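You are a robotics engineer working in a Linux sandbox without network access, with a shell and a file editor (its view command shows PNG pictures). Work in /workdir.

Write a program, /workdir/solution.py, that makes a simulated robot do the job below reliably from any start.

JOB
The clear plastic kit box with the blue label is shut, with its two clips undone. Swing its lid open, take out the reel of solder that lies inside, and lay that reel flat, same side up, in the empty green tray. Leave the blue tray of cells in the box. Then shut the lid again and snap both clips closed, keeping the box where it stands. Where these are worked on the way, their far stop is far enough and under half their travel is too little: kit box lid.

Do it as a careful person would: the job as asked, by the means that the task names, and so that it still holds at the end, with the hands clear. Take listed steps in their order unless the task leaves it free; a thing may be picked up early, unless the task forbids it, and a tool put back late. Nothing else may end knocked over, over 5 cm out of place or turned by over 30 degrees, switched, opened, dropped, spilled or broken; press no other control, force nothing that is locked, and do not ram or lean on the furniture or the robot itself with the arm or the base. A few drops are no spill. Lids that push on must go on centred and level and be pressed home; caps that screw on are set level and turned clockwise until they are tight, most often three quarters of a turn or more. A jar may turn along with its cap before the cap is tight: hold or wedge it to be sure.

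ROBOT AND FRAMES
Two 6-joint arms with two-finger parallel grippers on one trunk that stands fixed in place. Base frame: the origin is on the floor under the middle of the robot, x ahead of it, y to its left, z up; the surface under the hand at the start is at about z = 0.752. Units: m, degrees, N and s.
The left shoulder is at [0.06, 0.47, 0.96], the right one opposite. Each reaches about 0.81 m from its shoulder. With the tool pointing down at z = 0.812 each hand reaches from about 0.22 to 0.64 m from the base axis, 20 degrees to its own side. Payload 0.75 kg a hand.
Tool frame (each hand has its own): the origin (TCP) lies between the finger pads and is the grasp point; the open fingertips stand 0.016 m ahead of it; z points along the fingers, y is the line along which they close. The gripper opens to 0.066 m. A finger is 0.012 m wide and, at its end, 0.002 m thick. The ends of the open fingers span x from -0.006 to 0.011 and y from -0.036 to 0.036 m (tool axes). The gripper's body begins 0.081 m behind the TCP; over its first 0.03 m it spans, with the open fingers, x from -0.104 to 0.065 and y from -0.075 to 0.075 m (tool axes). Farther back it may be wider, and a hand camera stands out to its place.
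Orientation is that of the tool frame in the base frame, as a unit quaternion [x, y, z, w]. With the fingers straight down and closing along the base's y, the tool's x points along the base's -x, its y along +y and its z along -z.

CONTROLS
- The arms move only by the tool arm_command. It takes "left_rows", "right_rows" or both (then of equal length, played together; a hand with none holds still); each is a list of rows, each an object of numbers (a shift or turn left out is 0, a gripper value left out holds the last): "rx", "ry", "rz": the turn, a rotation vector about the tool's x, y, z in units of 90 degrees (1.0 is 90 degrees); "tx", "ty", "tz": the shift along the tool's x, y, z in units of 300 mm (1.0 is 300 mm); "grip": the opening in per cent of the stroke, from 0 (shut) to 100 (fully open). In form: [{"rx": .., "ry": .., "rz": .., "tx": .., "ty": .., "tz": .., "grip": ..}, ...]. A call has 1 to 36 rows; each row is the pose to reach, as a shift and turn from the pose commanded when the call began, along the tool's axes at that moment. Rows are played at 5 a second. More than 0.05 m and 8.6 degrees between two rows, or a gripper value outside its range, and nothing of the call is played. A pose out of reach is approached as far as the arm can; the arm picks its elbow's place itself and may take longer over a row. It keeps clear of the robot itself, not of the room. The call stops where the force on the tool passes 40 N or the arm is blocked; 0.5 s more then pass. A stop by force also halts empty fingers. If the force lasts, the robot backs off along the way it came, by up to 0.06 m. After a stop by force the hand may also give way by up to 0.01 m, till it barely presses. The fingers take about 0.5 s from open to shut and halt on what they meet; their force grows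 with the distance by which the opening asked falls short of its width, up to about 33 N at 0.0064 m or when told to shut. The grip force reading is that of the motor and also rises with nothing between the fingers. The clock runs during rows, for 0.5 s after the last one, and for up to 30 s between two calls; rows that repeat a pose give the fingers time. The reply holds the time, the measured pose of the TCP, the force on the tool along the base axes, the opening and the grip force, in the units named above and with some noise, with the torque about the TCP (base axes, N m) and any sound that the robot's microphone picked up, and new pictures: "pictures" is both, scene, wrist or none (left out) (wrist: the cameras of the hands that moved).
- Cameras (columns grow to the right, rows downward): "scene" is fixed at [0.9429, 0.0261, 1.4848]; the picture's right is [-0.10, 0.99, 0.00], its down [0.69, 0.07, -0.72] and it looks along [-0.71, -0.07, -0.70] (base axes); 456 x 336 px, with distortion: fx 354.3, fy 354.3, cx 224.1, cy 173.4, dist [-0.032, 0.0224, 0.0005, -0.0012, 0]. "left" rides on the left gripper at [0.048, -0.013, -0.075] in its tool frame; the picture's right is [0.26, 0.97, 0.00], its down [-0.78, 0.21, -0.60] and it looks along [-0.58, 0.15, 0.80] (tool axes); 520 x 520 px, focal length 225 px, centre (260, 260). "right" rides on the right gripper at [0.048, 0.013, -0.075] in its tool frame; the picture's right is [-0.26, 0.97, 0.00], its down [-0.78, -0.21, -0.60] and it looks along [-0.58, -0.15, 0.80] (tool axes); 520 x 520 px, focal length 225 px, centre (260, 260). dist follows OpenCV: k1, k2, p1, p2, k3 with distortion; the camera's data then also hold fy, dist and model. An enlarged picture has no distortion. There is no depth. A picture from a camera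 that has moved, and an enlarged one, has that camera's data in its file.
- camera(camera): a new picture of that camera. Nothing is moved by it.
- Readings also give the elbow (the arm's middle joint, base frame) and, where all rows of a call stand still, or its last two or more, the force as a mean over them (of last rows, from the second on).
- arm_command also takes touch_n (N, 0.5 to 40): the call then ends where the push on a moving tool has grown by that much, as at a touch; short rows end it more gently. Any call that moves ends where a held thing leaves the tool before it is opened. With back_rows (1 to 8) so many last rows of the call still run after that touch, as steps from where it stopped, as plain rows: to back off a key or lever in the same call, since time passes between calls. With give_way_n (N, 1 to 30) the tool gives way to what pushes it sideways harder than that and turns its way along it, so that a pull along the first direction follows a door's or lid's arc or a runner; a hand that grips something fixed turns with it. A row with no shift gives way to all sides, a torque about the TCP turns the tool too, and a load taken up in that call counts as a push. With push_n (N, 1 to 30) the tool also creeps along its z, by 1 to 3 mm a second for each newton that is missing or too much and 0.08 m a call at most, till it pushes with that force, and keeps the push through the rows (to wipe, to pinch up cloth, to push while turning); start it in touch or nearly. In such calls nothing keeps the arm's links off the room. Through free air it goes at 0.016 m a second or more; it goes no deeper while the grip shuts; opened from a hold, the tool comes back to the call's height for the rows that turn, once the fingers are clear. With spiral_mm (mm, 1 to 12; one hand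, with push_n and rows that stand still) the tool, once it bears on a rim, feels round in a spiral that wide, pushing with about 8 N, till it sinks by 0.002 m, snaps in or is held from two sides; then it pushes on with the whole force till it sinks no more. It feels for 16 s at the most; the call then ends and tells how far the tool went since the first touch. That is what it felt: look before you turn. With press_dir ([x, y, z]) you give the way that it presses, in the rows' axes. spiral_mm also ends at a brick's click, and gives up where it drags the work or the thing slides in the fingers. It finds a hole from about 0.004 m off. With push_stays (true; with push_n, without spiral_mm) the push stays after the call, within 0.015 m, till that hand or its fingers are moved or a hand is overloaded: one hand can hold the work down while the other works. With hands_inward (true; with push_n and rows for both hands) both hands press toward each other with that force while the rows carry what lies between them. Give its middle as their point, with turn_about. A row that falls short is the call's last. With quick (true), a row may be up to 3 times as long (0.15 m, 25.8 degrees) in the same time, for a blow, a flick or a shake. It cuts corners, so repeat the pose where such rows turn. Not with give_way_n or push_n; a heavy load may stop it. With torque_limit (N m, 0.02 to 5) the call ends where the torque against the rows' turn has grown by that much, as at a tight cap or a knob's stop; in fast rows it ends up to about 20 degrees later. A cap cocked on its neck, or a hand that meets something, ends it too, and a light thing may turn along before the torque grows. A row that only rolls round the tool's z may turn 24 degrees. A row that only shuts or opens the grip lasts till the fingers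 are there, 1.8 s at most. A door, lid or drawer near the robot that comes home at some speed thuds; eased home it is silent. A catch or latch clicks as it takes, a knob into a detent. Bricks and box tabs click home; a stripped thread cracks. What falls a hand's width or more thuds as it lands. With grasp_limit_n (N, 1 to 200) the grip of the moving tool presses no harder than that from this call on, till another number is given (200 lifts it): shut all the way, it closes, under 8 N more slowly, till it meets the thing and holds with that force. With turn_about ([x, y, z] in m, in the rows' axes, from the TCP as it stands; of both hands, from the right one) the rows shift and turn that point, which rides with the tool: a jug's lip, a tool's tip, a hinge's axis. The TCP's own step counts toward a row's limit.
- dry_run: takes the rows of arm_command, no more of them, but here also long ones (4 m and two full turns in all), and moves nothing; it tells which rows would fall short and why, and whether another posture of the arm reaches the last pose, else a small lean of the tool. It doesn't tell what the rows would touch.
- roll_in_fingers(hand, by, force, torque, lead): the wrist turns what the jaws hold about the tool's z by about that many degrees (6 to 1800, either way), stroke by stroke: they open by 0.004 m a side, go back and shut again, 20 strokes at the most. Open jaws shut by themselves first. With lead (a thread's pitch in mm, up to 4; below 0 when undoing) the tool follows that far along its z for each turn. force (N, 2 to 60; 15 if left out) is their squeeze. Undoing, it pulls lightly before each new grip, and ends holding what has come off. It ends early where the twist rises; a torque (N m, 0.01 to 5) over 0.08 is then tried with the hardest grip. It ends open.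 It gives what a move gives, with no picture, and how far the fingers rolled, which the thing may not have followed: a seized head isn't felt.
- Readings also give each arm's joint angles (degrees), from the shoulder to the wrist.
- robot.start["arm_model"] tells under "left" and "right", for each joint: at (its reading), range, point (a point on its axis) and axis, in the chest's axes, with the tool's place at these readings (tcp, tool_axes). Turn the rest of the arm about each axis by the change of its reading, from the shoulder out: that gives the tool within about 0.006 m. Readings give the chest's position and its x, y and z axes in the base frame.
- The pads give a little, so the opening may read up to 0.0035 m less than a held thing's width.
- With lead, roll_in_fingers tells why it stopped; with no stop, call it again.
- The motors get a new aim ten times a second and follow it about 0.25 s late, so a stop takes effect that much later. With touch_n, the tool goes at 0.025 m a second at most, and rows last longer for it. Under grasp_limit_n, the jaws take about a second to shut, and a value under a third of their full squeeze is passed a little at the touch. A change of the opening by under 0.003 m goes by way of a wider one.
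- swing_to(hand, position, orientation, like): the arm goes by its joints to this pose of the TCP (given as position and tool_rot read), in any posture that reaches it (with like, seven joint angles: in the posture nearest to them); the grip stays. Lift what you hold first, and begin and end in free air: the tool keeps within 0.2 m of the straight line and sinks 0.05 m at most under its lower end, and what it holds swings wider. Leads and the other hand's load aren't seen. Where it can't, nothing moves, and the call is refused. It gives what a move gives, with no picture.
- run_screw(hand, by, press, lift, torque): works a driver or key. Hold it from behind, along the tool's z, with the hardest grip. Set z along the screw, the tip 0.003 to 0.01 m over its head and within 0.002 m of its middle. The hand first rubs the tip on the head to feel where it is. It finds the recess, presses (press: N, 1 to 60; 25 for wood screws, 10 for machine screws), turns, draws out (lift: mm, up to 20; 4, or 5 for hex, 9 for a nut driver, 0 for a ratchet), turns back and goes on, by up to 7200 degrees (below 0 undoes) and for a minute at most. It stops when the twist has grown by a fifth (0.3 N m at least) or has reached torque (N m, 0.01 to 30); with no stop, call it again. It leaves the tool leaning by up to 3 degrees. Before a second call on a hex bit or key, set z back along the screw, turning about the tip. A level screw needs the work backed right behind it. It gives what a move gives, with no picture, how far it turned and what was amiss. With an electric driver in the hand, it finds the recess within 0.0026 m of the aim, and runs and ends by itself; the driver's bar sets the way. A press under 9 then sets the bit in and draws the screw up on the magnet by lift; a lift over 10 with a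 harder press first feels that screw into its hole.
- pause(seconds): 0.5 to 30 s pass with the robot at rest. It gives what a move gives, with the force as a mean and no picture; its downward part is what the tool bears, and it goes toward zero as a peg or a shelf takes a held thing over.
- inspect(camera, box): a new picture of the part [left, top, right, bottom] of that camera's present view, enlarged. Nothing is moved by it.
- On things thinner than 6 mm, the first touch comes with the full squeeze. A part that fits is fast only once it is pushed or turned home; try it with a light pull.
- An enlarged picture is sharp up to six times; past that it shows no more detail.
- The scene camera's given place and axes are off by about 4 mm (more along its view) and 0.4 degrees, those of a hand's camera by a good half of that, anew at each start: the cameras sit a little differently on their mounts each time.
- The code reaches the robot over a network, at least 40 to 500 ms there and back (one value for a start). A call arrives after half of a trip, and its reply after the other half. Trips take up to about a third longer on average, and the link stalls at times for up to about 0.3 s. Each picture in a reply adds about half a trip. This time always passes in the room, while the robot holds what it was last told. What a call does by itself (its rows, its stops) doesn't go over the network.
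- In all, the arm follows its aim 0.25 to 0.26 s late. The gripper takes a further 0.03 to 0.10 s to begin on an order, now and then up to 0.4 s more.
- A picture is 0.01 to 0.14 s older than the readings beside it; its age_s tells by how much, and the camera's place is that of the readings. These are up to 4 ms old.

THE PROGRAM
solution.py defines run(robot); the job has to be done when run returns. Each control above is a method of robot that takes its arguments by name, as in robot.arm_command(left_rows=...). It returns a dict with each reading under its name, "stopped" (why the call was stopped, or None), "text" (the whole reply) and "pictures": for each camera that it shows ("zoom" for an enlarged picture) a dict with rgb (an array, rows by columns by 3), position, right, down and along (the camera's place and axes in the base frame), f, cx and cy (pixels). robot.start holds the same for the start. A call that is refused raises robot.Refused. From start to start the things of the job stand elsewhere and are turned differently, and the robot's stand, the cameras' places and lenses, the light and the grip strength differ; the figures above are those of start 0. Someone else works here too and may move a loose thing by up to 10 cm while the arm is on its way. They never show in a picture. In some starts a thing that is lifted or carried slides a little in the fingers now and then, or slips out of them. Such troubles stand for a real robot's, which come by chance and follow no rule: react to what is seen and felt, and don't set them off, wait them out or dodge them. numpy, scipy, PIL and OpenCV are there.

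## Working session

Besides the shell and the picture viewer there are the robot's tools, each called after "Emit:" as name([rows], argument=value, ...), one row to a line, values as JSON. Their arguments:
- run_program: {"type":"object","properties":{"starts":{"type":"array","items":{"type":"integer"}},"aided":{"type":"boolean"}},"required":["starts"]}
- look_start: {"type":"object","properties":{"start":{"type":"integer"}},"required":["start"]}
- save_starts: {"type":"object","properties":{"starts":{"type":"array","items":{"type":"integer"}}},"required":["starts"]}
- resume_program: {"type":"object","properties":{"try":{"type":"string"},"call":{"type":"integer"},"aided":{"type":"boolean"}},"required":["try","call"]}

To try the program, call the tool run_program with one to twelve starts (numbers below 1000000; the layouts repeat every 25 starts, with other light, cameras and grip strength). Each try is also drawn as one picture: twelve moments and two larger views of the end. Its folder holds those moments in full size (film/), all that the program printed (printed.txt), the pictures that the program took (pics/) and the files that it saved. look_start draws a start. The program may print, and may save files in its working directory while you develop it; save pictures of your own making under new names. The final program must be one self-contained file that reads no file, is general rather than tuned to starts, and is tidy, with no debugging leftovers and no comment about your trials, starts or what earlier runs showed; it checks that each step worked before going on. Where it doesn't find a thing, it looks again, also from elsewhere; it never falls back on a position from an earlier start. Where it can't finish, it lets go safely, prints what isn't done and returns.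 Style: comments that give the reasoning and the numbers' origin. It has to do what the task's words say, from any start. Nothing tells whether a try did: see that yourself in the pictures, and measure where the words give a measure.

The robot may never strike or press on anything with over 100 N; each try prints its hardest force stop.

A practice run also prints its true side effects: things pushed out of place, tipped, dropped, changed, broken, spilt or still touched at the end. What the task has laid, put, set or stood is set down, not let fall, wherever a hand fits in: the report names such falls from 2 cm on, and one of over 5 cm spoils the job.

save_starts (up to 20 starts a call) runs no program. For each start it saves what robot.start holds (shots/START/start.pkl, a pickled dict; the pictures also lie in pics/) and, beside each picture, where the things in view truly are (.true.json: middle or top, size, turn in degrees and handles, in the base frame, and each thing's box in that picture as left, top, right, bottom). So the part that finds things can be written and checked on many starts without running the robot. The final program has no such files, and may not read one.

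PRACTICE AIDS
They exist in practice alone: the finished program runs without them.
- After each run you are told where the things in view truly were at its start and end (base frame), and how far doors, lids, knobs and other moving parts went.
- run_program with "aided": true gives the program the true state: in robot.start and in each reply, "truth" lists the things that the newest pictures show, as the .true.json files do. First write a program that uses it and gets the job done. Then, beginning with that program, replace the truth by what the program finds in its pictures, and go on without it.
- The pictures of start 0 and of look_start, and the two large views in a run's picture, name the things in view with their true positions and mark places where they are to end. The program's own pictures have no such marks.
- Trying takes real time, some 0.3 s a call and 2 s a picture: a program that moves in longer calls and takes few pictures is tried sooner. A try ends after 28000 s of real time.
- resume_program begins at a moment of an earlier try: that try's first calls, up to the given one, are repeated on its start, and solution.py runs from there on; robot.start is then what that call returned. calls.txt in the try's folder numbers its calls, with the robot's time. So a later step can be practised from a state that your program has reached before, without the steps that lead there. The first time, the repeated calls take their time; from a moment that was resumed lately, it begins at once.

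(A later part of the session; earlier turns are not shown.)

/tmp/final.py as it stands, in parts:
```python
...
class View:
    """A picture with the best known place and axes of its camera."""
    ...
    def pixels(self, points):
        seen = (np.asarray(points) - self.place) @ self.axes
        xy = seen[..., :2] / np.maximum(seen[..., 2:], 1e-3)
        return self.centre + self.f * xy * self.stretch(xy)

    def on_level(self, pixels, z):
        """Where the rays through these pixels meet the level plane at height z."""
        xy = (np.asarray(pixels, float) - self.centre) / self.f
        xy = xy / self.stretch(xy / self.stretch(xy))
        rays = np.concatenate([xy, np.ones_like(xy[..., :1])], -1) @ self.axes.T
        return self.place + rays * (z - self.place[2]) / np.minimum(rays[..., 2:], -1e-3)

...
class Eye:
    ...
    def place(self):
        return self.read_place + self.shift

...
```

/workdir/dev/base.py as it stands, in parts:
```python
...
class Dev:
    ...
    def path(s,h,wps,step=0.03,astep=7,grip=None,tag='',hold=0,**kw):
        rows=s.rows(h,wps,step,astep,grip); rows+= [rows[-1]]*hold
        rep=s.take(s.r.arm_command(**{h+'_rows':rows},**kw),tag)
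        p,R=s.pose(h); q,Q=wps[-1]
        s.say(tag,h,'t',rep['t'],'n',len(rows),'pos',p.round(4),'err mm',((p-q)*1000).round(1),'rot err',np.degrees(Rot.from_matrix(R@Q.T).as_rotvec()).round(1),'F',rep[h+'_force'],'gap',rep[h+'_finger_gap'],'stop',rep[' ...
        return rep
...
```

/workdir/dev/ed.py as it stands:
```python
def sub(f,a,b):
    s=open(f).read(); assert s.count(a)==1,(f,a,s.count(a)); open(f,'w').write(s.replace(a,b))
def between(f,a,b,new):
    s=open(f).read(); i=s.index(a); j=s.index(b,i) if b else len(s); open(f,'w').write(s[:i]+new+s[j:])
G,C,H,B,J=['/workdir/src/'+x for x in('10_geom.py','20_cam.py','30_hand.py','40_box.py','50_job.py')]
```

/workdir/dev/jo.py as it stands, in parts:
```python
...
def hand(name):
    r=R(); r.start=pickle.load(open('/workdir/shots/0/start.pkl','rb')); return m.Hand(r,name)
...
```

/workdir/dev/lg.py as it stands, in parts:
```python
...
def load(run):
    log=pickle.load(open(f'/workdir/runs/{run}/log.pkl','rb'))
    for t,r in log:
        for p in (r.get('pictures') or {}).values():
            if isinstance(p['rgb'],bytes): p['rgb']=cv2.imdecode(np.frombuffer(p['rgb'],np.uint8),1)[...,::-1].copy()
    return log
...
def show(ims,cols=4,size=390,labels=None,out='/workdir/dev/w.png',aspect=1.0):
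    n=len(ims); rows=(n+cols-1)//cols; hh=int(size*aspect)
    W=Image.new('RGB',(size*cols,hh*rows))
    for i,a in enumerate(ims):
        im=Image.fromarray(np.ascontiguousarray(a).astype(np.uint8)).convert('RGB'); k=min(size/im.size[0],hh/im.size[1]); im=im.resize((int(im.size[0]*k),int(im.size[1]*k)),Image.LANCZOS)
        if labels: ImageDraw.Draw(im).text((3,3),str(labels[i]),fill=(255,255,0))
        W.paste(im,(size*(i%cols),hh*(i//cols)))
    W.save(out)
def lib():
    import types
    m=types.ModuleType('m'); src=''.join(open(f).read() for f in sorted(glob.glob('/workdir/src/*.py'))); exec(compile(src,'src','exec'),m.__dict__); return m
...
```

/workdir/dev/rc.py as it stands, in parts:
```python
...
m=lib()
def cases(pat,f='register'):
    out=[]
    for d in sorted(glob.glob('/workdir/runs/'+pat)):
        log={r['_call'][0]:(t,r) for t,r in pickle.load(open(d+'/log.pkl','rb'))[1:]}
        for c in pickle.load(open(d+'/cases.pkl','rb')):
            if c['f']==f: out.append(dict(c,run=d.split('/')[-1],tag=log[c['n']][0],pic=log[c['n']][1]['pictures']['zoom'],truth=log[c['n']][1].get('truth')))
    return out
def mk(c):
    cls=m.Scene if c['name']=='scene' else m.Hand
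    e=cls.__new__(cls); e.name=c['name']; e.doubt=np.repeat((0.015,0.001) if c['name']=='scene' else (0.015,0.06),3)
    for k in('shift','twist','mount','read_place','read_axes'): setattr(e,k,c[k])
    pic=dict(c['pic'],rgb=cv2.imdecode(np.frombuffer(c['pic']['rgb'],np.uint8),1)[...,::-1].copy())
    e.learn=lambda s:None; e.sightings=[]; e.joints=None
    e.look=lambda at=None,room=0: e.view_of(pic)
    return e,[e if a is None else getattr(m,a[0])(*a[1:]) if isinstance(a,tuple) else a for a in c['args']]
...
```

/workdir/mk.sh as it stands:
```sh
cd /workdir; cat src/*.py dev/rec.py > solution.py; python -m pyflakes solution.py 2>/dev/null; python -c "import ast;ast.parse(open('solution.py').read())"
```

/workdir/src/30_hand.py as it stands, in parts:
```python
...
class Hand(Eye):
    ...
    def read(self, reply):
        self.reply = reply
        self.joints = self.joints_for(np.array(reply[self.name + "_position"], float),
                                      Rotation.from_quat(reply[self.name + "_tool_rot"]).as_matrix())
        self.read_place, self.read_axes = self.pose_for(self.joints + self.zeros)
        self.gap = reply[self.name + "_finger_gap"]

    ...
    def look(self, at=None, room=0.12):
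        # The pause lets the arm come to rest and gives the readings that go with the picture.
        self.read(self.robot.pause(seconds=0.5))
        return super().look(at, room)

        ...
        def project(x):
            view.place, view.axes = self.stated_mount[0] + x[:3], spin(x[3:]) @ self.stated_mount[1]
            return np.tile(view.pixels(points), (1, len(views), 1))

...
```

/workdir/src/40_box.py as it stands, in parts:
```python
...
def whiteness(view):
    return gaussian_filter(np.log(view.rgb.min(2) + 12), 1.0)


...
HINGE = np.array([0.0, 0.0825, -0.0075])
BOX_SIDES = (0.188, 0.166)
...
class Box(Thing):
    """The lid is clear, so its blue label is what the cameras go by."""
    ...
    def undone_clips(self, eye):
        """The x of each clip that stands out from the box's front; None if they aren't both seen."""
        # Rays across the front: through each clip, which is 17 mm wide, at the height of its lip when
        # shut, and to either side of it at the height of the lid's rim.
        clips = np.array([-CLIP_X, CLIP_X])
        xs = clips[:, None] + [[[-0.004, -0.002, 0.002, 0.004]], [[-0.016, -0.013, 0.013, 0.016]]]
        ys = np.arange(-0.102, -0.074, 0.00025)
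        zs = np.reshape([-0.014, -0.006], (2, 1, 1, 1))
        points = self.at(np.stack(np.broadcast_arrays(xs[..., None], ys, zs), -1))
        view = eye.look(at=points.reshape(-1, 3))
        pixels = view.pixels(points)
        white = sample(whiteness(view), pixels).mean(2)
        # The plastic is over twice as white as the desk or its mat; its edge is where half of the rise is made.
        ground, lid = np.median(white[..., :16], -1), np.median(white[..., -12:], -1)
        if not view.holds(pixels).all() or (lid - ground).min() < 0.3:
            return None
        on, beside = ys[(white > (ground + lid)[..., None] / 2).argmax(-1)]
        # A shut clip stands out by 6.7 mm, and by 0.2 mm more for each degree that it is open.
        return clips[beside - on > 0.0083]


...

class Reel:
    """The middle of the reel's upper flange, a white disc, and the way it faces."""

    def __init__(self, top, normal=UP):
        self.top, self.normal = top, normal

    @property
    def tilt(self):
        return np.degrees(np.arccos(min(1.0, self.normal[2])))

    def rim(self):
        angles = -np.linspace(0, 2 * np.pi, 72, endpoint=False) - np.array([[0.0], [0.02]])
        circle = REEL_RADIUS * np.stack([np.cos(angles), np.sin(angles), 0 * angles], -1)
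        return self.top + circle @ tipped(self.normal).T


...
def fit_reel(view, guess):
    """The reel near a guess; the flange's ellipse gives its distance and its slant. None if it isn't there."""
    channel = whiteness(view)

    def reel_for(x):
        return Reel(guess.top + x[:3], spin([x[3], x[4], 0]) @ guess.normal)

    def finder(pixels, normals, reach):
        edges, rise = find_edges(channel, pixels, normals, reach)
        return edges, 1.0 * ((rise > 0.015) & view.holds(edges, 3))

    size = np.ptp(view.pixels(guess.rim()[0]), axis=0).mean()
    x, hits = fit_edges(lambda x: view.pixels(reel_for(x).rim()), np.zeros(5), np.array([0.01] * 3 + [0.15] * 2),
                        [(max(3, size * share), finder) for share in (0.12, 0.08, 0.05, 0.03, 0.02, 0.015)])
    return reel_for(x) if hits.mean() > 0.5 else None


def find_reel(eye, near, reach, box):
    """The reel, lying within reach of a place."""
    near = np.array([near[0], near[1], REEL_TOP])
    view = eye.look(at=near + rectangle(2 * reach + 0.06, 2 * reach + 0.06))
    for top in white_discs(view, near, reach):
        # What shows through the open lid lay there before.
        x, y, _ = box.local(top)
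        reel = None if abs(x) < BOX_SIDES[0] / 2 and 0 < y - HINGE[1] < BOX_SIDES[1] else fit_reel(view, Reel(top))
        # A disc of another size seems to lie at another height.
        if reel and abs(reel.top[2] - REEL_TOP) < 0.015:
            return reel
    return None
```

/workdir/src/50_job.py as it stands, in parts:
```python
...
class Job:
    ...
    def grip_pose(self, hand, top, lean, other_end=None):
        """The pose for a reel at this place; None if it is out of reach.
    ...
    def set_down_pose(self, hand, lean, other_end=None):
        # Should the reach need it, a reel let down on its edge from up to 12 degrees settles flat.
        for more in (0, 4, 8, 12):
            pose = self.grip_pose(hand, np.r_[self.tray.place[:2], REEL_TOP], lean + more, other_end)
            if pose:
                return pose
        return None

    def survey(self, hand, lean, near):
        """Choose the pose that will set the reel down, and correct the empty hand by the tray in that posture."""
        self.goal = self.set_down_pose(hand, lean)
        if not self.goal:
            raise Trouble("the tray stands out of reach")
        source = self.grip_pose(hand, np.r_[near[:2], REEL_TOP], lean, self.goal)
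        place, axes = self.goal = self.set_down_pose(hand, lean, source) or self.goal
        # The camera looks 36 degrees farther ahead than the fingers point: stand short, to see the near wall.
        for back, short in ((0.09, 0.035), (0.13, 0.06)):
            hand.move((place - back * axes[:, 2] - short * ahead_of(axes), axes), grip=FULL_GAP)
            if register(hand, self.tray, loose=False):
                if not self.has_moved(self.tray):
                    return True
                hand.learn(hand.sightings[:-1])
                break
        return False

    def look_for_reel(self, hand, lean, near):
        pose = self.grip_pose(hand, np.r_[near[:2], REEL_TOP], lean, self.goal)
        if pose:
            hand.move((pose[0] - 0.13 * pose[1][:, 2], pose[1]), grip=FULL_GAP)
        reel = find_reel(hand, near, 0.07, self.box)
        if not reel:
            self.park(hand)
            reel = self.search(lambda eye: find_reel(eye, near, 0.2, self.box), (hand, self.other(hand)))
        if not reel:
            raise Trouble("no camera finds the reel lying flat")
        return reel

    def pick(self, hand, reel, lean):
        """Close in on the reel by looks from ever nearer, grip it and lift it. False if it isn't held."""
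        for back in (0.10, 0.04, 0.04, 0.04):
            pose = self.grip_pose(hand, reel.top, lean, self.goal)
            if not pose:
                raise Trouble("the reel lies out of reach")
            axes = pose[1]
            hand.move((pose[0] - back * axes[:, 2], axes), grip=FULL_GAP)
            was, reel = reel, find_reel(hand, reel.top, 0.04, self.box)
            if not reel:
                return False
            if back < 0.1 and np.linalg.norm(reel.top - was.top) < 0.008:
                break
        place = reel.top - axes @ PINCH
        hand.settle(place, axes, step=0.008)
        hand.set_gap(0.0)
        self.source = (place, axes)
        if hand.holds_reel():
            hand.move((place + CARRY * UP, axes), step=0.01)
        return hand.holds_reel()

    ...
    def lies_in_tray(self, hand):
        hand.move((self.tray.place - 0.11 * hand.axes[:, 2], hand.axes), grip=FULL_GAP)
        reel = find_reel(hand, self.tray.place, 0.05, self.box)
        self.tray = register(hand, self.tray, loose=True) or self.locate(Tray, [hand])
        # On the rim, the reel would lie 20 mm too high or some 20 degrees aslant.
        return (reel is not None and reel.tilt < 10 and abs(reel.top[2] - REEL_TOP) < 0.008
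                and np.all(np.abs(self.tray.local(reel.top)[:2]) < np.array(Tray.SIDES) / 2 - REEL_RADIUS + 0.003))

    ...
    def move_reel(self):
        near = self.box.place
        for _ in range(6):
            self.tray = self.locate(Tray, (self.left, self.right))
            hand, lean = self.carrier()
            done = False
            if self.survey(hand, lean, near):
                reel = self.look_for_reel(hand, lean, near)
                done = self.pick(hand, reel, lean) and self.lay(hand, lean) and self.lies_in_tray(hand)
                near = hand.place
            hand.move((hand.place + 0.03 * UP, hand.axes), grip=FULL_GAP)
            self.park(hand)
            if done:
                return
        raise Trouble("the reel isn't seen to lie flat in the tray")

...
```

Emit:
run_program(starts=[46], aided=true)

```text
start 46: the program ran to its end; ended at 162 s after 116 calls; force stops 0; side effects: none; picture: runs/038_start46/film.png
truly, at the start (base frame, m): kit box lid middle [0.324, 0.008, 0.791], turned to -0.0 degrees (shut 0.0, open 186.0); reel of solder middle [0.36, 0.0, 0.766], turned -90.0 degrees; parts tray top [0.603, 0.029, 0.754], turned -40.0 degrees; left kit box clip middle [0.278, -0.083, 0.786], turned to 80.0 degrees (shut 0.0, open 80.0); yellow wire reel middle [0.33, 0.15, 0.763], turned -90.0 degrees; fresh alkaline cell middle [0.275, 0.042, 0.761], turned 0.0 degrees; clear kit box middle [0.325, 0.009, 0.769], turned 0.0 degrees; fresh alkaline cell middle [0.275, 0.025, 0.761], turned 0.0 degrees; fresh alkaline cell middle [0.275, 0.008, 0.761], turned 0.0 degrees; fresh alkaline cell middle [0.275, -0.009, 0.761], turned 0.0 degrees; tray of fresh cells middle [0.275, 0.0, 0.76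], turned 0.0 degrees; fresh alkaline cell middle [0.275, -0.026, 0.761], turned 0.0 degrees; fresh alkaline cell middle [0.275, -0.043, 0.761], turned 0.0 degrees; sealed controller board pack middle [0.486, -0.259, 0.76], turned 0.0 degrees; parts tray middle [0.603, 0.029, 0.764], turned -40.0 degrees; sealed character display pack middle [0.429, -0.364, 0.761], turned 0.0 degrees
truly, at the end (base frame, m): kit box lid middle [0.324, 0.008, 0.791], turned to -0.0 degrees (shut 0.0, open 186.0); reel of solder middle [0.617, 0.014, 0.767], turned -44.0 degrees; parts tray top [0.603, 0.029, 0.754], turned -40.0 degrees; right kit box clip middle [0.372, -0.076, 0.781], turned to 0.1 degrees (shut 0.0, open 80.0); left kit box clip middle [0.278, -0.076, 0.779], turned to 0.0 degrees (shut 0.0, open 80.0); yellow wire reel middle [0.33, 0.15, 0.763], turned -90.0 degrees; sealed controller board pack middle [0.486, -0.259, 0.76], turned 0.0 degrees; fresh alkaline cell middle [0.275, -0.043, 0.761], turned 0.0 degrees; fresh alkaline cell middle [0.275, 0.042, 0.761], turned 0.0 degrees; sealed character display pack middle [0.429, -0.364, 0.761], turned 0.0 degrees; fresh alkaline cell middle [0.275, -0.026, 0.761], turned 0.0 degrees; fresh alkaline cell middle [0.275, 0.025, 0.761], turned 0.0 degrees; ultrasonic sensor middle [0.496, -0.309, 0.759], turned -103.0 degrees; clear kit box middle [0.325, 0.008, 0.769], turned 0.0 degrees; fresh alkaline cell middle [0.275, -0.009, 0.761], turned 0.0 degrees; fresh alkaline cell middle [0.275, 0.008, 0.761], turned 0.0 degrees
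truly, parts that move: kit box lid turns from 0 (shut) to 186 (open) degrees: -0 at the start, -0 to 181.5 on the way, -0 at the end; left kit box clip turns from 0 (shut) to 80 (open) degrees: 80 at the start, 0 to 80 on the way, 0 at the end; right kit box clip turns from 0 (shut) to 80 (open) degrees: 80 at the start, 0.1 to 80 on the way, 0.1 at the end; ctrl key slides from 0 (shut) to 4 (open) mm: -0 at the start, -0 to -0 on the way, -0 at the end; fn key slides from 0 (shut) to 4 (open) mm: -0 at the start, -0 to -0 on the way, -0 at the end; shift key slides from 0 (shut) to 4 (open) mm: -0 at the start, -0 to -0 on the way, -0 at the end; caps key slides from 0 (shut) to 4 (open) mm: -0 at the start, -0 to -0 on the way, -0 at the end; alt key slides from 0 (shut) to 4 (open) mm: -0 at the start, -0 to -0 on the way, -0 at the end
```

```bash
cd /workdir; cp dev/final_v1.py solution.py; grep -E "find_reel|pick|lay|release|   T|lies_in" runs/038_start46/notes.txt | sed 's/  */ /g' | cut -c1-190 | head -40; cat dev/rc.py; cat dev/lg.py
```

```text
 T lid 181.5 [80.0, 80.0] box [0.325, 0.009] 0.0 reel [0.36, 0.0, 0.766] 1
> 39 find_reel left -> Reel [0.3594 0.0032 0.7742] tilt 1.4
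 #40 move_reel/pick/move l t 56.3 n 3 [0.3591, 0.0474, 0.8503] F [-8.1, 9.8, 3.7] gap 0.0661 q [101 52 36 -90] [181.5, 80.0, 80.0]
> 42 find_reel left -> Reel [0.3601 0.0033 0.7739] tilt 1.1
 #43 move_reel/pick/move l t 59.0 n 3 [0.3542, 0.0135, 0.8014] F [-7.6, 9.3, 5.2] gap 0.0661 q [ 95 56 32 -93] [181.5, 80.0, 80.0]
> 45 find_reel left -> Reel [0.3635 0.022 0.7833] tilt 3.9
 #46 move_reel/pick/move l t 61.6 n 2 [0.357, 0.0316, 0.8081] F [8.6, -11.4, -8.1] gap 0.0661 q [ 98 57 32 -95] [181.5, 80.0, 80.0]
> 48 find_reel left -> Reel [0.3601 0.0043 0.7743] tilt 1.0
 #49 move_reel/pick/move l t 64.1 n 2 [0.3572, 0.0106, 0.805] F [-8.2, 10.3, 5.0] gap 0.0661 q [ 94 55 32 -91] [181.5, 80.0, 80.0]
> 51 find_reel left -> Reel [0.3636 0.0215 0.7848] tilt 4.9
 #52 move_reel/pick/settle/move l t 66.9 n 4 [0.357, 0.0039, 0.7827] F [-7.4, 10.1, 5.7] gap 0.0661 q [ 93 59 31 -95] [181.5, 80.0, 80.0]
 #53 move_reel/pick/set_gap l t 68.5 n 1 [0.3575, 0.0027, 0.7825] F [-4.9, 8.6, 5.7] gap 0.0506 q [ 92 58 31 -95] [181.5, 80.0, 80.0]
 #54 move_reel/pick/move l t 70.3 n 6 [0.3541, 0.0049, 0.8222] F [-0.3, 0.1, -11.3] gap 0.0506 q [ 93 51 34 -86] [181.5, 80.0, 80.0]
> 54 pick left -> True
 T lid 181.5 [80.0, 80.0] box [0.325, 0.008] 0.0 reel [0.358, 0.003, 0.806] 1
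 #56 move_reel/lay/move l t 73.8 n 13 [0.5899, 0.0344, 0.827] F [-19.6, 15.3, 1.3] gap 0.0506 q [ 56 13 31 -21] [181.5, 80.0, 80.0]
 #58 move_reel/lay/settle/move l t 75.7 n 4 [0.61, 0.0146, 0.8149] F [-24.5, 20.7, 2.5] gap 0.0506 q [ 39 9 38 -17] [181.5, 80.0, 80.0]
 #59 move_reel/lay/settle/move l t 76.7 n 2 [0.6055, 0.0145, 0.8048] F [29.7, -22.0, -9.1] gap 0.0506 q [ 41 10 37 -18] [181.5, 80.0, 80.0]
 #60 move_reel/lay/settle/move l t 78.0 n 3 [0.6088, 0.0137, 0.8187] F [6.2, -6.3, -9.2] gap 0.0506 q [ 40 10 37 -18] [181.5, 80.0, 80.0]
 #61 move_reel/lay/release/move l t 80.6 n 10 [0.6118, 0.0123, 0.79] F [-21.9, 16.6, 5.7] gap 0.0506 q [ 40 11 34 -19] [181.5, 80.0, 80.0]
 #62 move_reel/lay/release/set_gap l t 81.6 n 1 [0.6119, 0.0122, 0.79] F [-11.9, 7.7, 3.6] gap 0.0609 q [ 40 11 34 -19] [181.5, 80.0, 80.0]
 #63 move_reel/lay/release/move l t 83.4 n 5 [0.6047, 0.0169, 0.8089] F [3.0, -1.6, -6.6] gap 0.0609 q [ 42 9 37 -17] [181.5, 80.0, 80.0]
> 63 lay left -> True
 T lid 181.5 [80.0, 80.0] box [0.325, 0.008] 0.0 reel [0.617, 0.014, 0.767] 0
 #65 move_reel/lies_in_tray/move l t 85.0 n 4 [0.5608, 0.0662, 0.8632] F [17.0, -13.4, -3.5] gap 0.0653 q [ 72 15 27 -25] [181.5, 80.0, 80.0]
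> 67 find_reel left -> Reel [0.6231 0.0165 0.7796] tilt 1.2
> 69 lies_in_tray left -> True
 T lid -0.0 [80.0, 80.0] box [0.325, 0.009] 0.0 reel [0.617, 0.014, 0.767] 0
 T lid -0.0 [0.1, 79.9] box [0.324, 0.008] 0.0 reel [0.617, 0.014, 0.767] 0
 T lid -0.0 [0.0, 0.1] box [0.325, 0.008] 0.0 reel [0.617, 0.014, 0.767] 0
"re-run register on stored cases"
import sys; sys.path.insert(0,'/workdir/dev')
from lg import *
m=lib()
def cases(pat,f='register'):
    out=[]
    for d in sorted(glob.glob('/workdir/runs/'+pat)):
        log={r['_call'][0]:(t,r) for t,r in pickle.load(open(d+'/log.pkl','rb'))[1:]}
        for c in pickle.load(open(d+'/cases.pkl','rb')):
            if c['f']==f: out.append(dict(c,run=d.split('/')[-1],tag=log[c['n']][0],pic=log[c['n']][1]['pictures']['zoom'],truth=log[c['n']][1].get('truth')))
    return out
def mk(c):
    cls=m.Scene if c['name']=='scene' else m.Hand
    e=cls.__new__(cls); e.name=c['name']; e.doubt=np.repeat((0.015,0.001) if c['name']=='scene' else (0.015,0.06),3)
    for k in('shift','twist','mount','read_place','read_axes'): setattr(e,k,c[k])
    pic=dict(c['pic'],rgb=cv2.imdecode(np.frombuffer(c['pic']['rgb'],np.uint8),1)[...,::-1].copy())
    e.learn=lambda s:None; e.sightings=[]; e.joints=None
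    e.look=lambda at=None,room=0: e.view_of(pic)
    return e,[e if a is None else getattr(m,a[0])(*a[1:]) if isinstance(a,tuple) else a for a in c['args']]
def redo(c,verbose=False):
    e,a=mk(c); ims=[]; base=e.look().rgb.astype(np.uint8); fe=m.fit_edges; info=[]
    def spy(project,start,spread,st,steady=None):
        x,h=fe(project,start,spread,st,steady); im=base.copy()
        for p in project(start)[0]: cv2.circle(im,tuple(int(v) for v in np.round(p)),1,(255,255,0),-1)
        for p,k in zip(project(x)[0],h): cv2.circle(im,tuple(int(v) for v in np.round(p)),2,(0,255,0) if k else (255,0,0),-1)
        ims.append(im); info.append((h.reshape(4,-1).mean(1).round(2),((x-(start if steady is None else steady))/spread).round(1)))
        return x,h
    m.fit_edges=spy
    try: o=getattr(m,c['f'])(*a,**c['kw'])
    finally: m.fit_edges=fe
    if verbose: print(c['run'],c['n'],c['name'],c['tag'][-34:],'OK' if o else 'None',*[f'{a} {b}' for a,b in info[:2]])
    return o,e,(ims or [base])[0],info
if __name__=='__main__':
    C=[c for c in cases(sys.argv[1],*sys.argv[2:3]) if c['out']=='None']; seen={}; ims=[]; lab=[]
    for c in C:
        k=(c['run'],c['tag']); seen[k]=seen.get(k,0)+1
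        if seen[k]<=2: ims.append(redo(c,True)[2]); lab.append(f"{c['run']} {c['n']}")
    if ims: show(ims[:15],cols=5,size=310,labels=lab)
import pickle,glob,numpy as np,cv2
from PIL import Image, ImageDraw
def load(run):
    log=pickle.load(open(f'/workdir/runs/{run}/log.pkl','rb'))
    for t,r in log:
        for p in (r.get('pictures') or {}).values():
            if isinstance(p['rgb'],bytes): p['rgb']=cv2.imdecode(np.frombuffer(p['rgb'],np.uint8),1)[...,::-1].copy()
    return log
def pics(run,tag=None,cam=None):
    out=[]
    for t,r in load(run):
        for c,p in (r.get('pictures') or {}).items():
            if (tag is None or t==tag or (isinstance(tag,(list,tuple)) and t in tag)) and (cam is None or c==cam): out.append((t,c,p,r))
    return out
def show(ims,cols=4,size=390,labels=None,out='/workdir/dev/w.png',aspect=1.0):
    n=len(ims); rows=(n+cols-1)//cols; hh=int(size*aspect)
    W=Image.new('RGB',(size*cols,hh*rows))
    for i,a in enumerate(ims):
        im=Image.fromarray(np.ascontiguousarray(a).astype(np.uint8)).convert('RGB'); k=min(size/im.size[0],hh/im.size[1]); im=im.resize((int(im.size[0]*k),int(im.size[1]*k)),Image.LANCZOS)
        if labels: ImageDraw.Draw(im).text((3,3),str(labels[i]),fill=(255,255,0))
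        W.paste(im,(size*(i%cols),hh*(i//cols)))
    W.save(out)
def lib():
    import types
    m=types.ModuleType('m'); src=''.join(open(f).read() for f in sorted(glob.glob('/workdir/src/*.py'))); exec(compile(src,'src','exec'),m.__dict__); return m
def last():
    return sorted(glob.glob('/workdir/runs/*'))[-1].split('/')[-1]
class Replay:
    "feeds logged replies back"
    def __init__(s,run,i=1): s.log=load(run); s.start=s.log[0][1]; s.i=i
    def __getattr__(s,name):
        def g(**kw):
            while s.log[s.i][1]['_call'][1]!=name: s.i+=1
            s.i+=1; return s.log[s.i-1][1]
        return g
```

```bash
cd /workdir; cat > dev/z1.py <<'E'
import sys; sys.path.insert(0,'/workdir/dev')
from rc import *
C=cases(sys.argv[1],'find_reel'); ims=[];lab=[]
for c in C:
    if c['n'] not in map(int,sys.argv[2].split(',')): continue
    e,a=mk(c); v=e.look(); fe=m.fit_edges; rec=[]
    def spy(project,start,spread,st,steady=None):
        x,h=fe(project,start,spread,st,steady); rec.append((project(start)[0],project(x)[0],h,x)); return x,h
    m.fit_edges=spy; o=m.find_reel(*a); m.fit_edges=fe
    print(c['n'],c['out'],[(r[2].mean().round(2),(r[3]*1000).round(0)) for r in rec])
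    p0,p1,h,x=rec[-1]; mid=p1.mean(0); R=90; K=4; o0=np.round(mid-R).astype(int)
    for src in (v.rgb, np.repeat(((m.whiteness(v)-3)*110).clip(0,255)[...,None],3,2)):
        im=cv2.resize(np.ascontiguousarray(src[o0[1]:o0[1]+2*R,o0[0]:o0[0]+2*R]).astype(np.uint8),None,fx=K,fy=K,interpolation=cv2.INTER_CUBIC)
        P=lambda p: tuple(int(t) for t in np.round((p-o0+0.5)*K))
        if src is v.rgb:
            for p in p0: cv2.circle(im,P(p),2,(255,255,0),-1)
            for p,k in zip(p1,h): cv2.circle(im,P(p),3,(0,255,0) if k else (255,0,0),-1)
        ims.append(im); lab.append(c['n'])
show(ims,cols=4,size=380,labels=lab)
E
python3 dev/z1.py '038*' 42,45,48,51
```

```text
42 Reel [0.3601 0.0033 0.7739] tilt 1.1 [(np.float64(0.99), array([ -0.,  -6.,  -6., -15., -11.]))]
45 Reel [0.3635 0.022  0.7833] tilt 3.9 [(np.float64(0.6), array([-1.,  7.,  4., 65., 13.]))]
48 Reel [0.3601 0.0043 0.7743] tilt 1.0 [(np.float64(0.97), array([ -0.,  -9.,  -5., -10., -15.]))]
51 Reel [0.3636 0.0215 0.7848] tilt 4.9 [(np.float64(0.54), array([ -0.,   8.,   5.,  77., -35.]))]
```

View /workdir/dev/w.png

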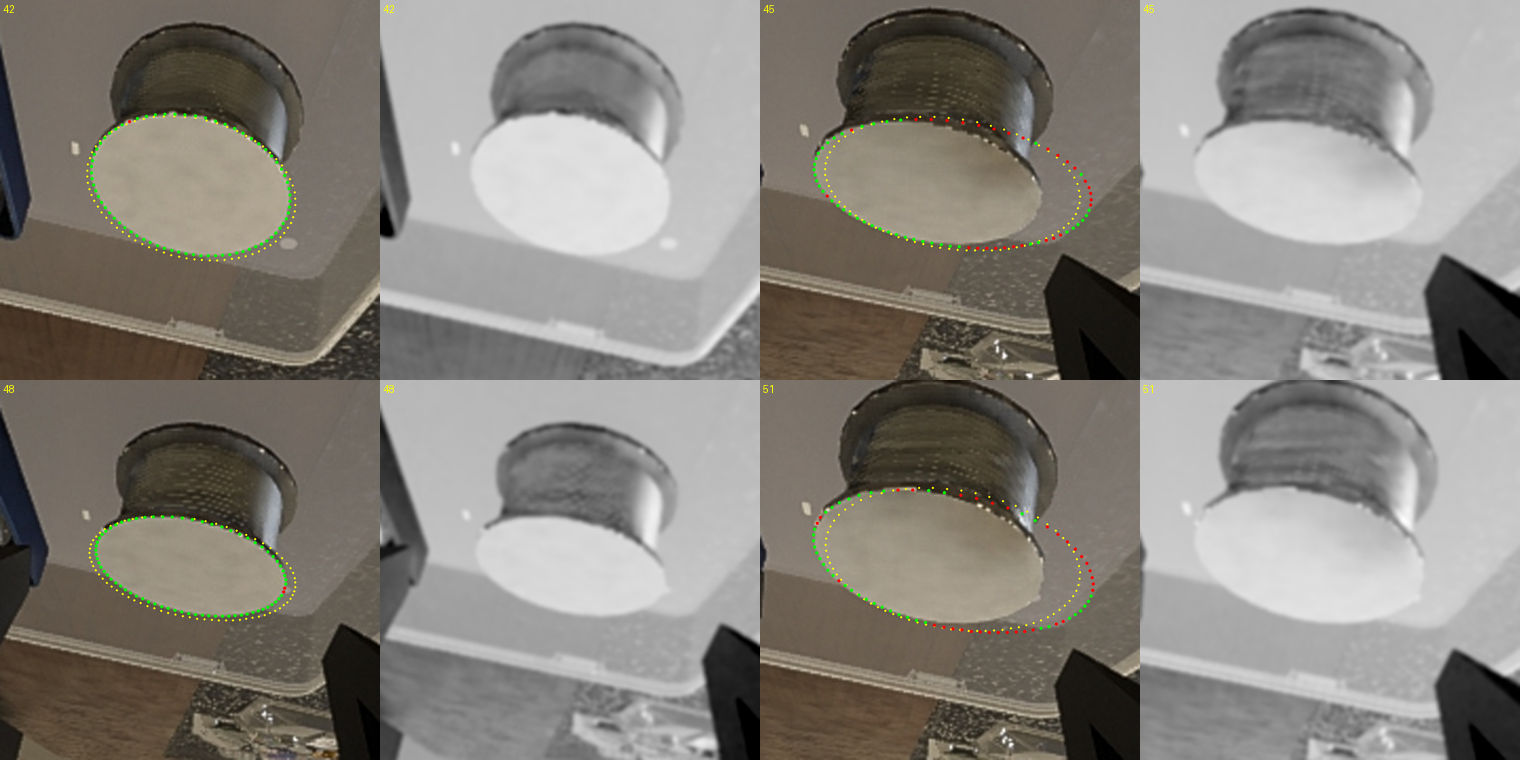

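```bash
cd /workdir; cat > dev/z2.py <<'E'
import sys,os; sys.path.insert(0,'/workdir/dev')
from rc import *
import rc
from multiprocessing import Pool
def allcases():
    if os.path.exists('/tmp/reelcases.pkl'): return pickle.load(open('/tmp/reelcases.pkl','rb'))
    C=[]
    for d in sorted(glob.glob('/workdir/runs/0[23]*')):
        if os.path.exists(d+'/cases.pkl') and os.path.exists(d+'/log.pkl'):
            try: C+=cases(d.split('/')[-1],'find_reel')
            except Exception as e: print(d,e)
    C=[c for c in C if len(c['args'])==4]
    pickle.dump(C,open('/tmp/reelcases.pkl','wb')); return C
def one(c):
    e,a=mk(c); fe=m.fit_edges; rec=[]
    def spy(project,start,spread,st,steady=None):
        x,h=fe(project,start,spread,st,steady); rec.append(h.mean()); return x,h
    m.fit_edges=spy; o=m.find_reel(*a); m.fit_edges=fe
    T=[t for t in c['truth'] or [] if t['name']=='reel of solder']
    return (o.top if o else None, o.tilt if o else None, getattr(o,'share',rec[-1] if rec else 0), T[0]['centre'] if T else None)
if __name__=='__main__':
    C=allcases(); print(len(C))
    with Pool(os.cpu_count()) as p: R=p.map(one,C)
    pickle.dump(R,open('/tmp/reel_'+sys.argv[1]+'.pkl','wb'))
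    S=np.array([r[2] for r in R if r[0] is not None]); print('found',len(S),np.percentile(S,[0,1,2,5,10,50]).round(2))
    for c,r in zip(C,R):
        if r[0] is None or r[2]<0.85: print(c['run'],c['n'],c['name'],c['tag'].split('/find_reel')[0][-22:],None if r[0] is None else (r[0].round(3),round(r[1],1)),round(r[2],2),r[3])
E
nproc; time python3 dev/z2.py old 2>&1 | tail -60
```

```text
2
155
found 146 [0.53 0.55 0.59 0.84 0.89 0.99]
023_start27 83 left ove_reel/look_for_reel None 0.44 [0.43, 0.031, 0.779]
023_start27 86 left move_reel/pick None 0.46 [0.43, 0.031, 0.779]
023_start27 98 left ove_reel/look_for_reel (array([0.478, 0.027, 0.776]), np.float64(3.2)) 0.53 [0.43, 0.031, 0.779]
023_start27 101 left move_reel/pick None 0.5 [0.43, 0.031, 0.779]
023_start27 113 left ove_reel/look_for_reel None 0.46 [0.43, 0.031, 0.779]
023_start27 115 scene l/look_for_reel/search (array([ 0.355, -0.03 ,  0.781]), np.float64(3.8)) 0.62 [0.43, 0.031, 0.779]
023_start27 118 left move_reel/pick None 0.17 [0.43, 0.031, 0.779]
023_start27 130 left ove_reel/look_for_reel None 0.38 [0.43, 0.031, 0.779]
023_start27 132 scene l/look_for_reel/search (array([0.419, 0.055, 0.767]), np.float64(19.3)) 0.6 [0.43, 0.031, 0.779]
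023_start27 135 left move_reel/pick None 0.24 [0.43, 0.031, 0.779]
023_start27 147 left ove_reel/look_for_reel None 0.4 [0.43, 0.031, 0.779]
023_start27 149 scene l/look_for_reel/search (array([0.418, 0.056, 0.766]), np.float64(20.6)) 0.57 [0.43, 0.031, 0.779]
023_start27 152 left move_reel/pick None 0.35 [0.43, 0.031, 0.779]
025_start6 45 right move_reel/pick (array([ 0.354, -0.05 ,  0.777]), np.float64(1.0)) 0.83 [0.36, -0.05, 0.766]
035_start33 44 right move_reel/pick (array([ 0.36 , -0.098,  0.775]), np.float64(0.8)) 0.79 [0.36, -0.1, 0.766]
038_start46 45 left move_reel/pick (array([0.364, 0.022, 0.783]), np.float64(3.8)) 0.6 [0.36, 0.0, 0.766]
038_start46 51 left move_reel/pick (array([0.364, 0.021, 0.785]), np.float64(4.8)) 0.54 [0.36, 0.0, 0.766]
real	0m7.133s
user	0m12.804s
sys	0m0.351s
```

```bash
cd /workdir; cat > dev/z3.py <<'E'
"stress: add errors to the hand's height and compare with the unperturbed answer"
import sys,os; sys.path.insert(0,'/workdir/dev')
from z2 import *
def go(c):
    out=[]
    e,a=mk(c); 
    ref=REF[(c['run'],c['n'])]
    for dz in (-0.012,-0.008,-0.004,0,0.004,0.008,0.012):
        e,a=mk(c); off=np.array([0,0,REEL_TOP+dz-ref[2]]); e.shift=e.shift+off
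        o=m.find_reel(*a)
        out.append(np.nan if o is None else np.linalg.norm(o.top-off-ref))
    return out
REEL_TOP=m.REEL_TOP
C=allcases(); R=pickle.load(open('/tmp/reel_old.pkl','rb')); REF={}
for c,r in zip(C,R):
    if r[0] is not None and r[2]>0.75: REF[(c['run'],c['n'])]=r[0]
REF[('038_start46',45)]=np.array([0.3601,0.0038,0.774]); REF[('038_start46',51)]=np.array([0.3601,0.0038,0.774])
C=[c for c in C if (c['run'],c['n']) in REF and c['name']!='scene']
if __name__=='__main__':
    with Pool(2) as p: E=np.array(p.map(go,C))
    print(len(C),'none',np.isnan(E).sum(0),'wrong>4mm',(E>0.004).sum(0),'wrong>8',(E>0.008).sum(0))
    for c,e in zip(C,E):
        if len(sys.argv)>1 and (np.isnan(e).any() or (e>0.004).any()): print(c['run'],c['n'],c['tag'].split('/find_reel')[0][-14:],(e*1000).round(0))
E
python3 dev/z3.py
python3 - <<'E'
import sys; sys.path.insert(0,'dev')
from ed import *
sub(B,'''    """The reel near a guess; the flange's ellipse gives its distance and its slant. None if it isn't there."""
''','''    """The reel near a guess, and the share of its rim that shows. The ellipse gives its distance and its slant."""
''')
sub(B,"    return reel_for(x) if hits.mean() > 0.5 else None\n","    return reel_for(x), hits.mean()\n")
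between(B,"        reel = None if abs(x)","    return None\n" and None,'''        if abs(x) < BOX_SIDES[0] / 2 and 0 < y - HINGE[1] < BOX_SIDES[1]:
            continue
        # A hand knows its height to some 7 mm; from close by, that changes the disc's size by an eighth.
        guesses = [view.on_level(view.pixels(top), REEL_TOP + rise) for rise in (0, -0.007, 0.007)]
        reel, share = max((fit_reel(view, Reel(guess)) for guess in guesses), key=lambda fit: fit[1])
        # Half of a rim is found in any speckled ground. A disc of another size seems to lie at another height.
        if share > 0.7 and abs(reel.top[2] - REEL_TOP) < 0.015:
            return reel
    return None
''')
E
tail -22 src/40_box.py; time python3 dev/z3.py v
```

```text
142 none [8 2 0 0 0 4 6] wrong>4mm [18 16  0  0  0  2  3] wrong>8 [18 16  0  0  0  0  3]
    size = np.ptp(view.pixels(guess.rim()[0]), axis=0).mean()
    x, hits = fit_edges(lambda x: view.pixels(reel_for(x).rim()), np.zeros(5), np.array([0.01] * 3 + [0.15] * 2),
                        [(max(3, size * share), finder) for share in (0.12, 0.08, 0.05, 0.03, 0.02, 0.015)])
    return reel_for(x), hits.mean()


def find_reel(eye, near, reach, box):
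    """The reel, lying within reach of a place."""
    near = np.array([near[0], near[1], REEL_TOP])
    view = eye.look(at=near + rectangle(2 * reach + 0.06, 2 * reach + 0.06))
    for top in white_discs(view, near, reach):
        # What shows through the open lid lay there before.
        x, y, _ = box.local(top)
        if abs(x) < BOX_SIDES[0] / 2 and 0 < y - HINGE[1] < BOX_SIDES[1]:
            continue
        # A hand knows its height to some 7 mm; from close by, that changes the disc's size by an eighth.
        guesses = [view.on_level(view.pixels(top), REEL_TOP + rise) for rise in (0, -0.007, 0.007)]
        reel, share = max((fit_reel(view, Reel(guess)) for guess in guesses), key=lambda fit: fit[1])
        # Half of a rim is found in any speckled ground. A disc of another size seems to lie at another height.
        if share > 0.7 and abs(reel.top[2] - REEL_TOP) < 0.015:
            return reel
    return None
142 none [19  6  0  0  0  4  7] wrong>4mm [3 1 0 0 0 0 0] wrong>8 [3 1 0 0 0 0 0]
021_start20 77 move_reel/pick [nan nan  0.  0.  0.  0.  0.]
022_start16 46 move_reel/pick [nan  0.  0.  0.  0.  0.  0.]
022_start21 46 move_reel/pick [nan nan  0.  0.  0.  0.  0.]
022_start22 46 move_reel/pick [nan  0.  0.  0.  0.  0.  0.]
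022_start23 46 move_reel/pick [nan 43.  0.  0.  0.  0.  0.]
023_start26 64 move_reel/pick [nan  0.  0.  0.  0.  0.  0.]
023_start27 64 move_reel/pick [nan  0.  0.  0.  0.  0.  0.]
023_start28 61 move_reel/pick [nan  0.  0.  0.  0. nan nan]
023_start28 87 move_reel/pick [nan  0.  0.  0.  0.  0.  0.]
024_start31 70 move_reel/pick [nan  0.  0.  0.  0. nan nan]
025_start31 46 move_reel/pick [nan  0.  0.  0.  0.  0.  0.]
025_start6 45 move_reel/pick [nan  0.  0.  0.  0.  0.  0.]
026_start2 46 move_reel/pick [nan  0.  0.  0.  0.  0.  0.]
026_start31 46 move_reel/pick [nan  0.  0.  0.  0. nan nan]
035_start31 46 move_reel/pick [nan nan  0.  0.  0.  0. nan]
035_start32 45 move_reel/pick [nan  0.  0.  0.  0. nan nan]
035_start32 59 l/lies_in_tray [nan  0.  0.  0.  0.  0.  0.]
035_start33 47 move_reel/pick [nan nan  0.  0.  0.  0. nan]
035_start37 46 move_reel/pick [29.  0.  0.  0.  0.  0.  0.]
038_start46 45 move_reel/pick [27. nan  1.  1.  1.  1.  1.]
038_start46 48 move_reel/pick [nan  0.  0.  0.  0.  0.  0.]
038_start46 51 move_reel/pick [36. nan  1.  1.  1.  1. nan]
real	1m47.545s
user	3m29.348s
sys	0m0.981s
```

```bash
cd /workdir; python3 - <<'E'
import sys; sys.path.insert(0,'dev')
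from ed import *
sub(B,'''    """The reel, lying within reach of a place."""
    near = np.array([near[0], near[1], REEL_TOP])
''','''    """The reel, lying within reach of a place at the height of its top."""
''')
sub(B,"REEL_TOP + rise) for rise","top[2] + rise) for rise")
sub(B,'''class Reel:
''','''def reel_level(place):
    """The top of a reel that lies at this place."""
    return np.r_[place[:2], REEL_TOP]


class Reel:
''')
sub(J,"self.grip_pose(hand, np.r_[self.tray.place[:2], REEL_TOP], lean + more, other_end)","self.grip_pose(hand, reel_level(self.tray.place), lean + more, other_end)")
sub(J,"source = self.grip_pose(hand, np.r_[near[:2], REEL_TOP], lean, self.goal)","source = self.grip_pose(hand, near, lean, self.goal)")
sub(J,"pose = self.grip_pose(hand, np.r_[near[:2], REEL_TOP], lean, self.goal)","pose = self.grip_pose(hand, near, lean, self.goal)")
sub(J,"find_reel(hand, self.tray.place, 0.05, self.box)","find_reel(hand, reel_level(self.tray.place), 0.05, self.box)")
sub(J,"near = self.box.place\n","near = reel_level(self.box.place)\n")
sub(J,"near = hand.place\n","near = reel_level(hand.place)\n")
sub(J,'''            if back < 0.1 and np.linalg.norm(reel.top - was.top) < 0.008:
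                break
''','''            # Two looks must agree: the open fingers clear the reel by only 7 mm a side.
            if back < 0.1 and np.linalg.norm(reel.top - was.top) < 0.007:
                break
        else:
            return False
''')
s=open('dev/z3.py').read()
s=s.replace("        o=m.find_reel(*a)\n","""        close=c['tag'].split('/find_reel')[0].endswith('pick') and np.linalg.norm(e.place-off-ref)<0.075
        a[1]=np.r_[a[1][:2],REEL_TOP+dz+np.random.uniform(-0.004,0.004) if close else REEL_TOP]
        o=m.find_reel(*a)
""")
open('dev/z3.py','w').write(s)
E
time python3 dev/z3.py v
```

```text
142 none [1 0 0 0 0 0 0] wrong>4mm [0 0 0 0 0 0 0] wrong>8 [0 0 0 0 0 0 0]
035_start32 59 l/lies_in_tray [nan  0.  0.  0.  0.  0.  0.]
real	1m27.988s
user	2m51.247s
sys	0m1.011s
```

```bash
cd /workdir; cat > dev/z4.py <<'E'
import sys,os; sys.path.insert(0,'/workdir/dev')
from lg import *
m=lib()
for d in sorted(glob.glob('/workdir/runs/03[458]*'))+sorted(glob.glob('/workdir/runs/02[1256]*')):
    try: log=load(d.split('/')[-1])
    except Exception: continue
    for t,r in log:
        if t.startswith('move_reel/locate') and 'scene' in (r.get('pictures') or {}):
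            T={x['name']:x for x in r['truth'] or []}
            if 'reel of solder' not in T or 'clear kit box' not in T: break
            v=m.View(r['pictures']['scene'])
            class E: look=staticmethod(lambda at=None: v)
            box=m.Box(T['clear kit box']['centre'],0); sh=[]; f=m.fit_reel
            def spy(*a): o=f(*a); sh.append(round(float(o[1]),2)); return o
            m.fit_reel=spy; o=m.find_reel(E,m.reel_level(box.place),0.2,box); m.fit_reel=f
            print(d.split('/')[-1],None if o is None else np.round(1000*(o.top-T['reel of solder']['centre']-[0,0,0.013])),sh[-3:],len(sh)//3,end=' | ')
            break
E
python3 dev/z4.py
```

```text
035_start31 [ 8.  1. -5.] [0.92, 0.92, 0.92] 1 | 035_start32 [-5. -4.  4.] [0.71, 0.69, 0.69] 1 | 035_start33 [ 4.  4. -7.] [1.0, 1.0, 1.0] 1 | 035_start34 None [0.39, 0.39, 0.39] 4 | 035_start35 [-2. -0. -4.] [0.79, 0.79, 0.79] 1 | 035_start36 None [0.74, 0.75, 0.62] 3 | 035_start37 [-9.  3. -1.] [0.74, 0.74, 0.74] 1 | 035_start38 [ 6. -1.  2.] [0.81, 0.81, 0.81] 1 | 038_start46 [ 5.  3. -3.] [0.69, 0.71, 0.68] 1 | 021_start20 [  0. -17.  -3.] [0.79, 0.79, 0.79] 1 | 021_start4 [-2.  2. -2.] [0.89, 0.89, 0.86] 1 | 022_start15 [-2. -6. -2.] [0.74, 0.74, 0.74] 1 | 022_start16 [-3.  6. -6.] [0.71, 0.72, 0.69] 1 | 022_start21 [-8.  7. -3.] [0.85, 0.85, 0.85] 1 | 022_start22 [-6. -4. -7.] [0.76, 0.76, 0.76] 1 | 022_start23 [ 3. -2.  4.] [0.79, 0.75, 0.79] 1 | 022_start24 [3. 4. 3.] [0.75, 0.75, 0.75] 1 | 022_start25 [-4. -3. -1.] [0.81, 0.81, 0.81] 1 | 022_start26 [-5. -2. -0.] [0.94, 0.94, 0.94] 1 | 025_start26 [-5. -2.  0.] [0.94, 0.94, 0.94] 1 | 025_start30 None [0.65, 0.68, 0.65] 4 | 025_start31 [ 8.  1. -5.] [0.92, 0.92, 0.92] 1 | 025_start6 [-8.  0.  3.] [0.75, 0.75, 0.74] 1 | 026_start2 [ 1.  2. -4.] [0.83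, 0.83, 0.83] 1 | 026_start26 [-5. -2.  0.] [0.94, 0.94, 0.94] 1 | 026_start30 [-88.  16. -10.] [0.68, 0.71, 0.67] 2 | 026_start31 [ 9.  0. -4.] [0.92, 0.92, 0.92] 1 | 
```

```bash
cd /workdir; sh mk.sh
```

```text
(no output)
```

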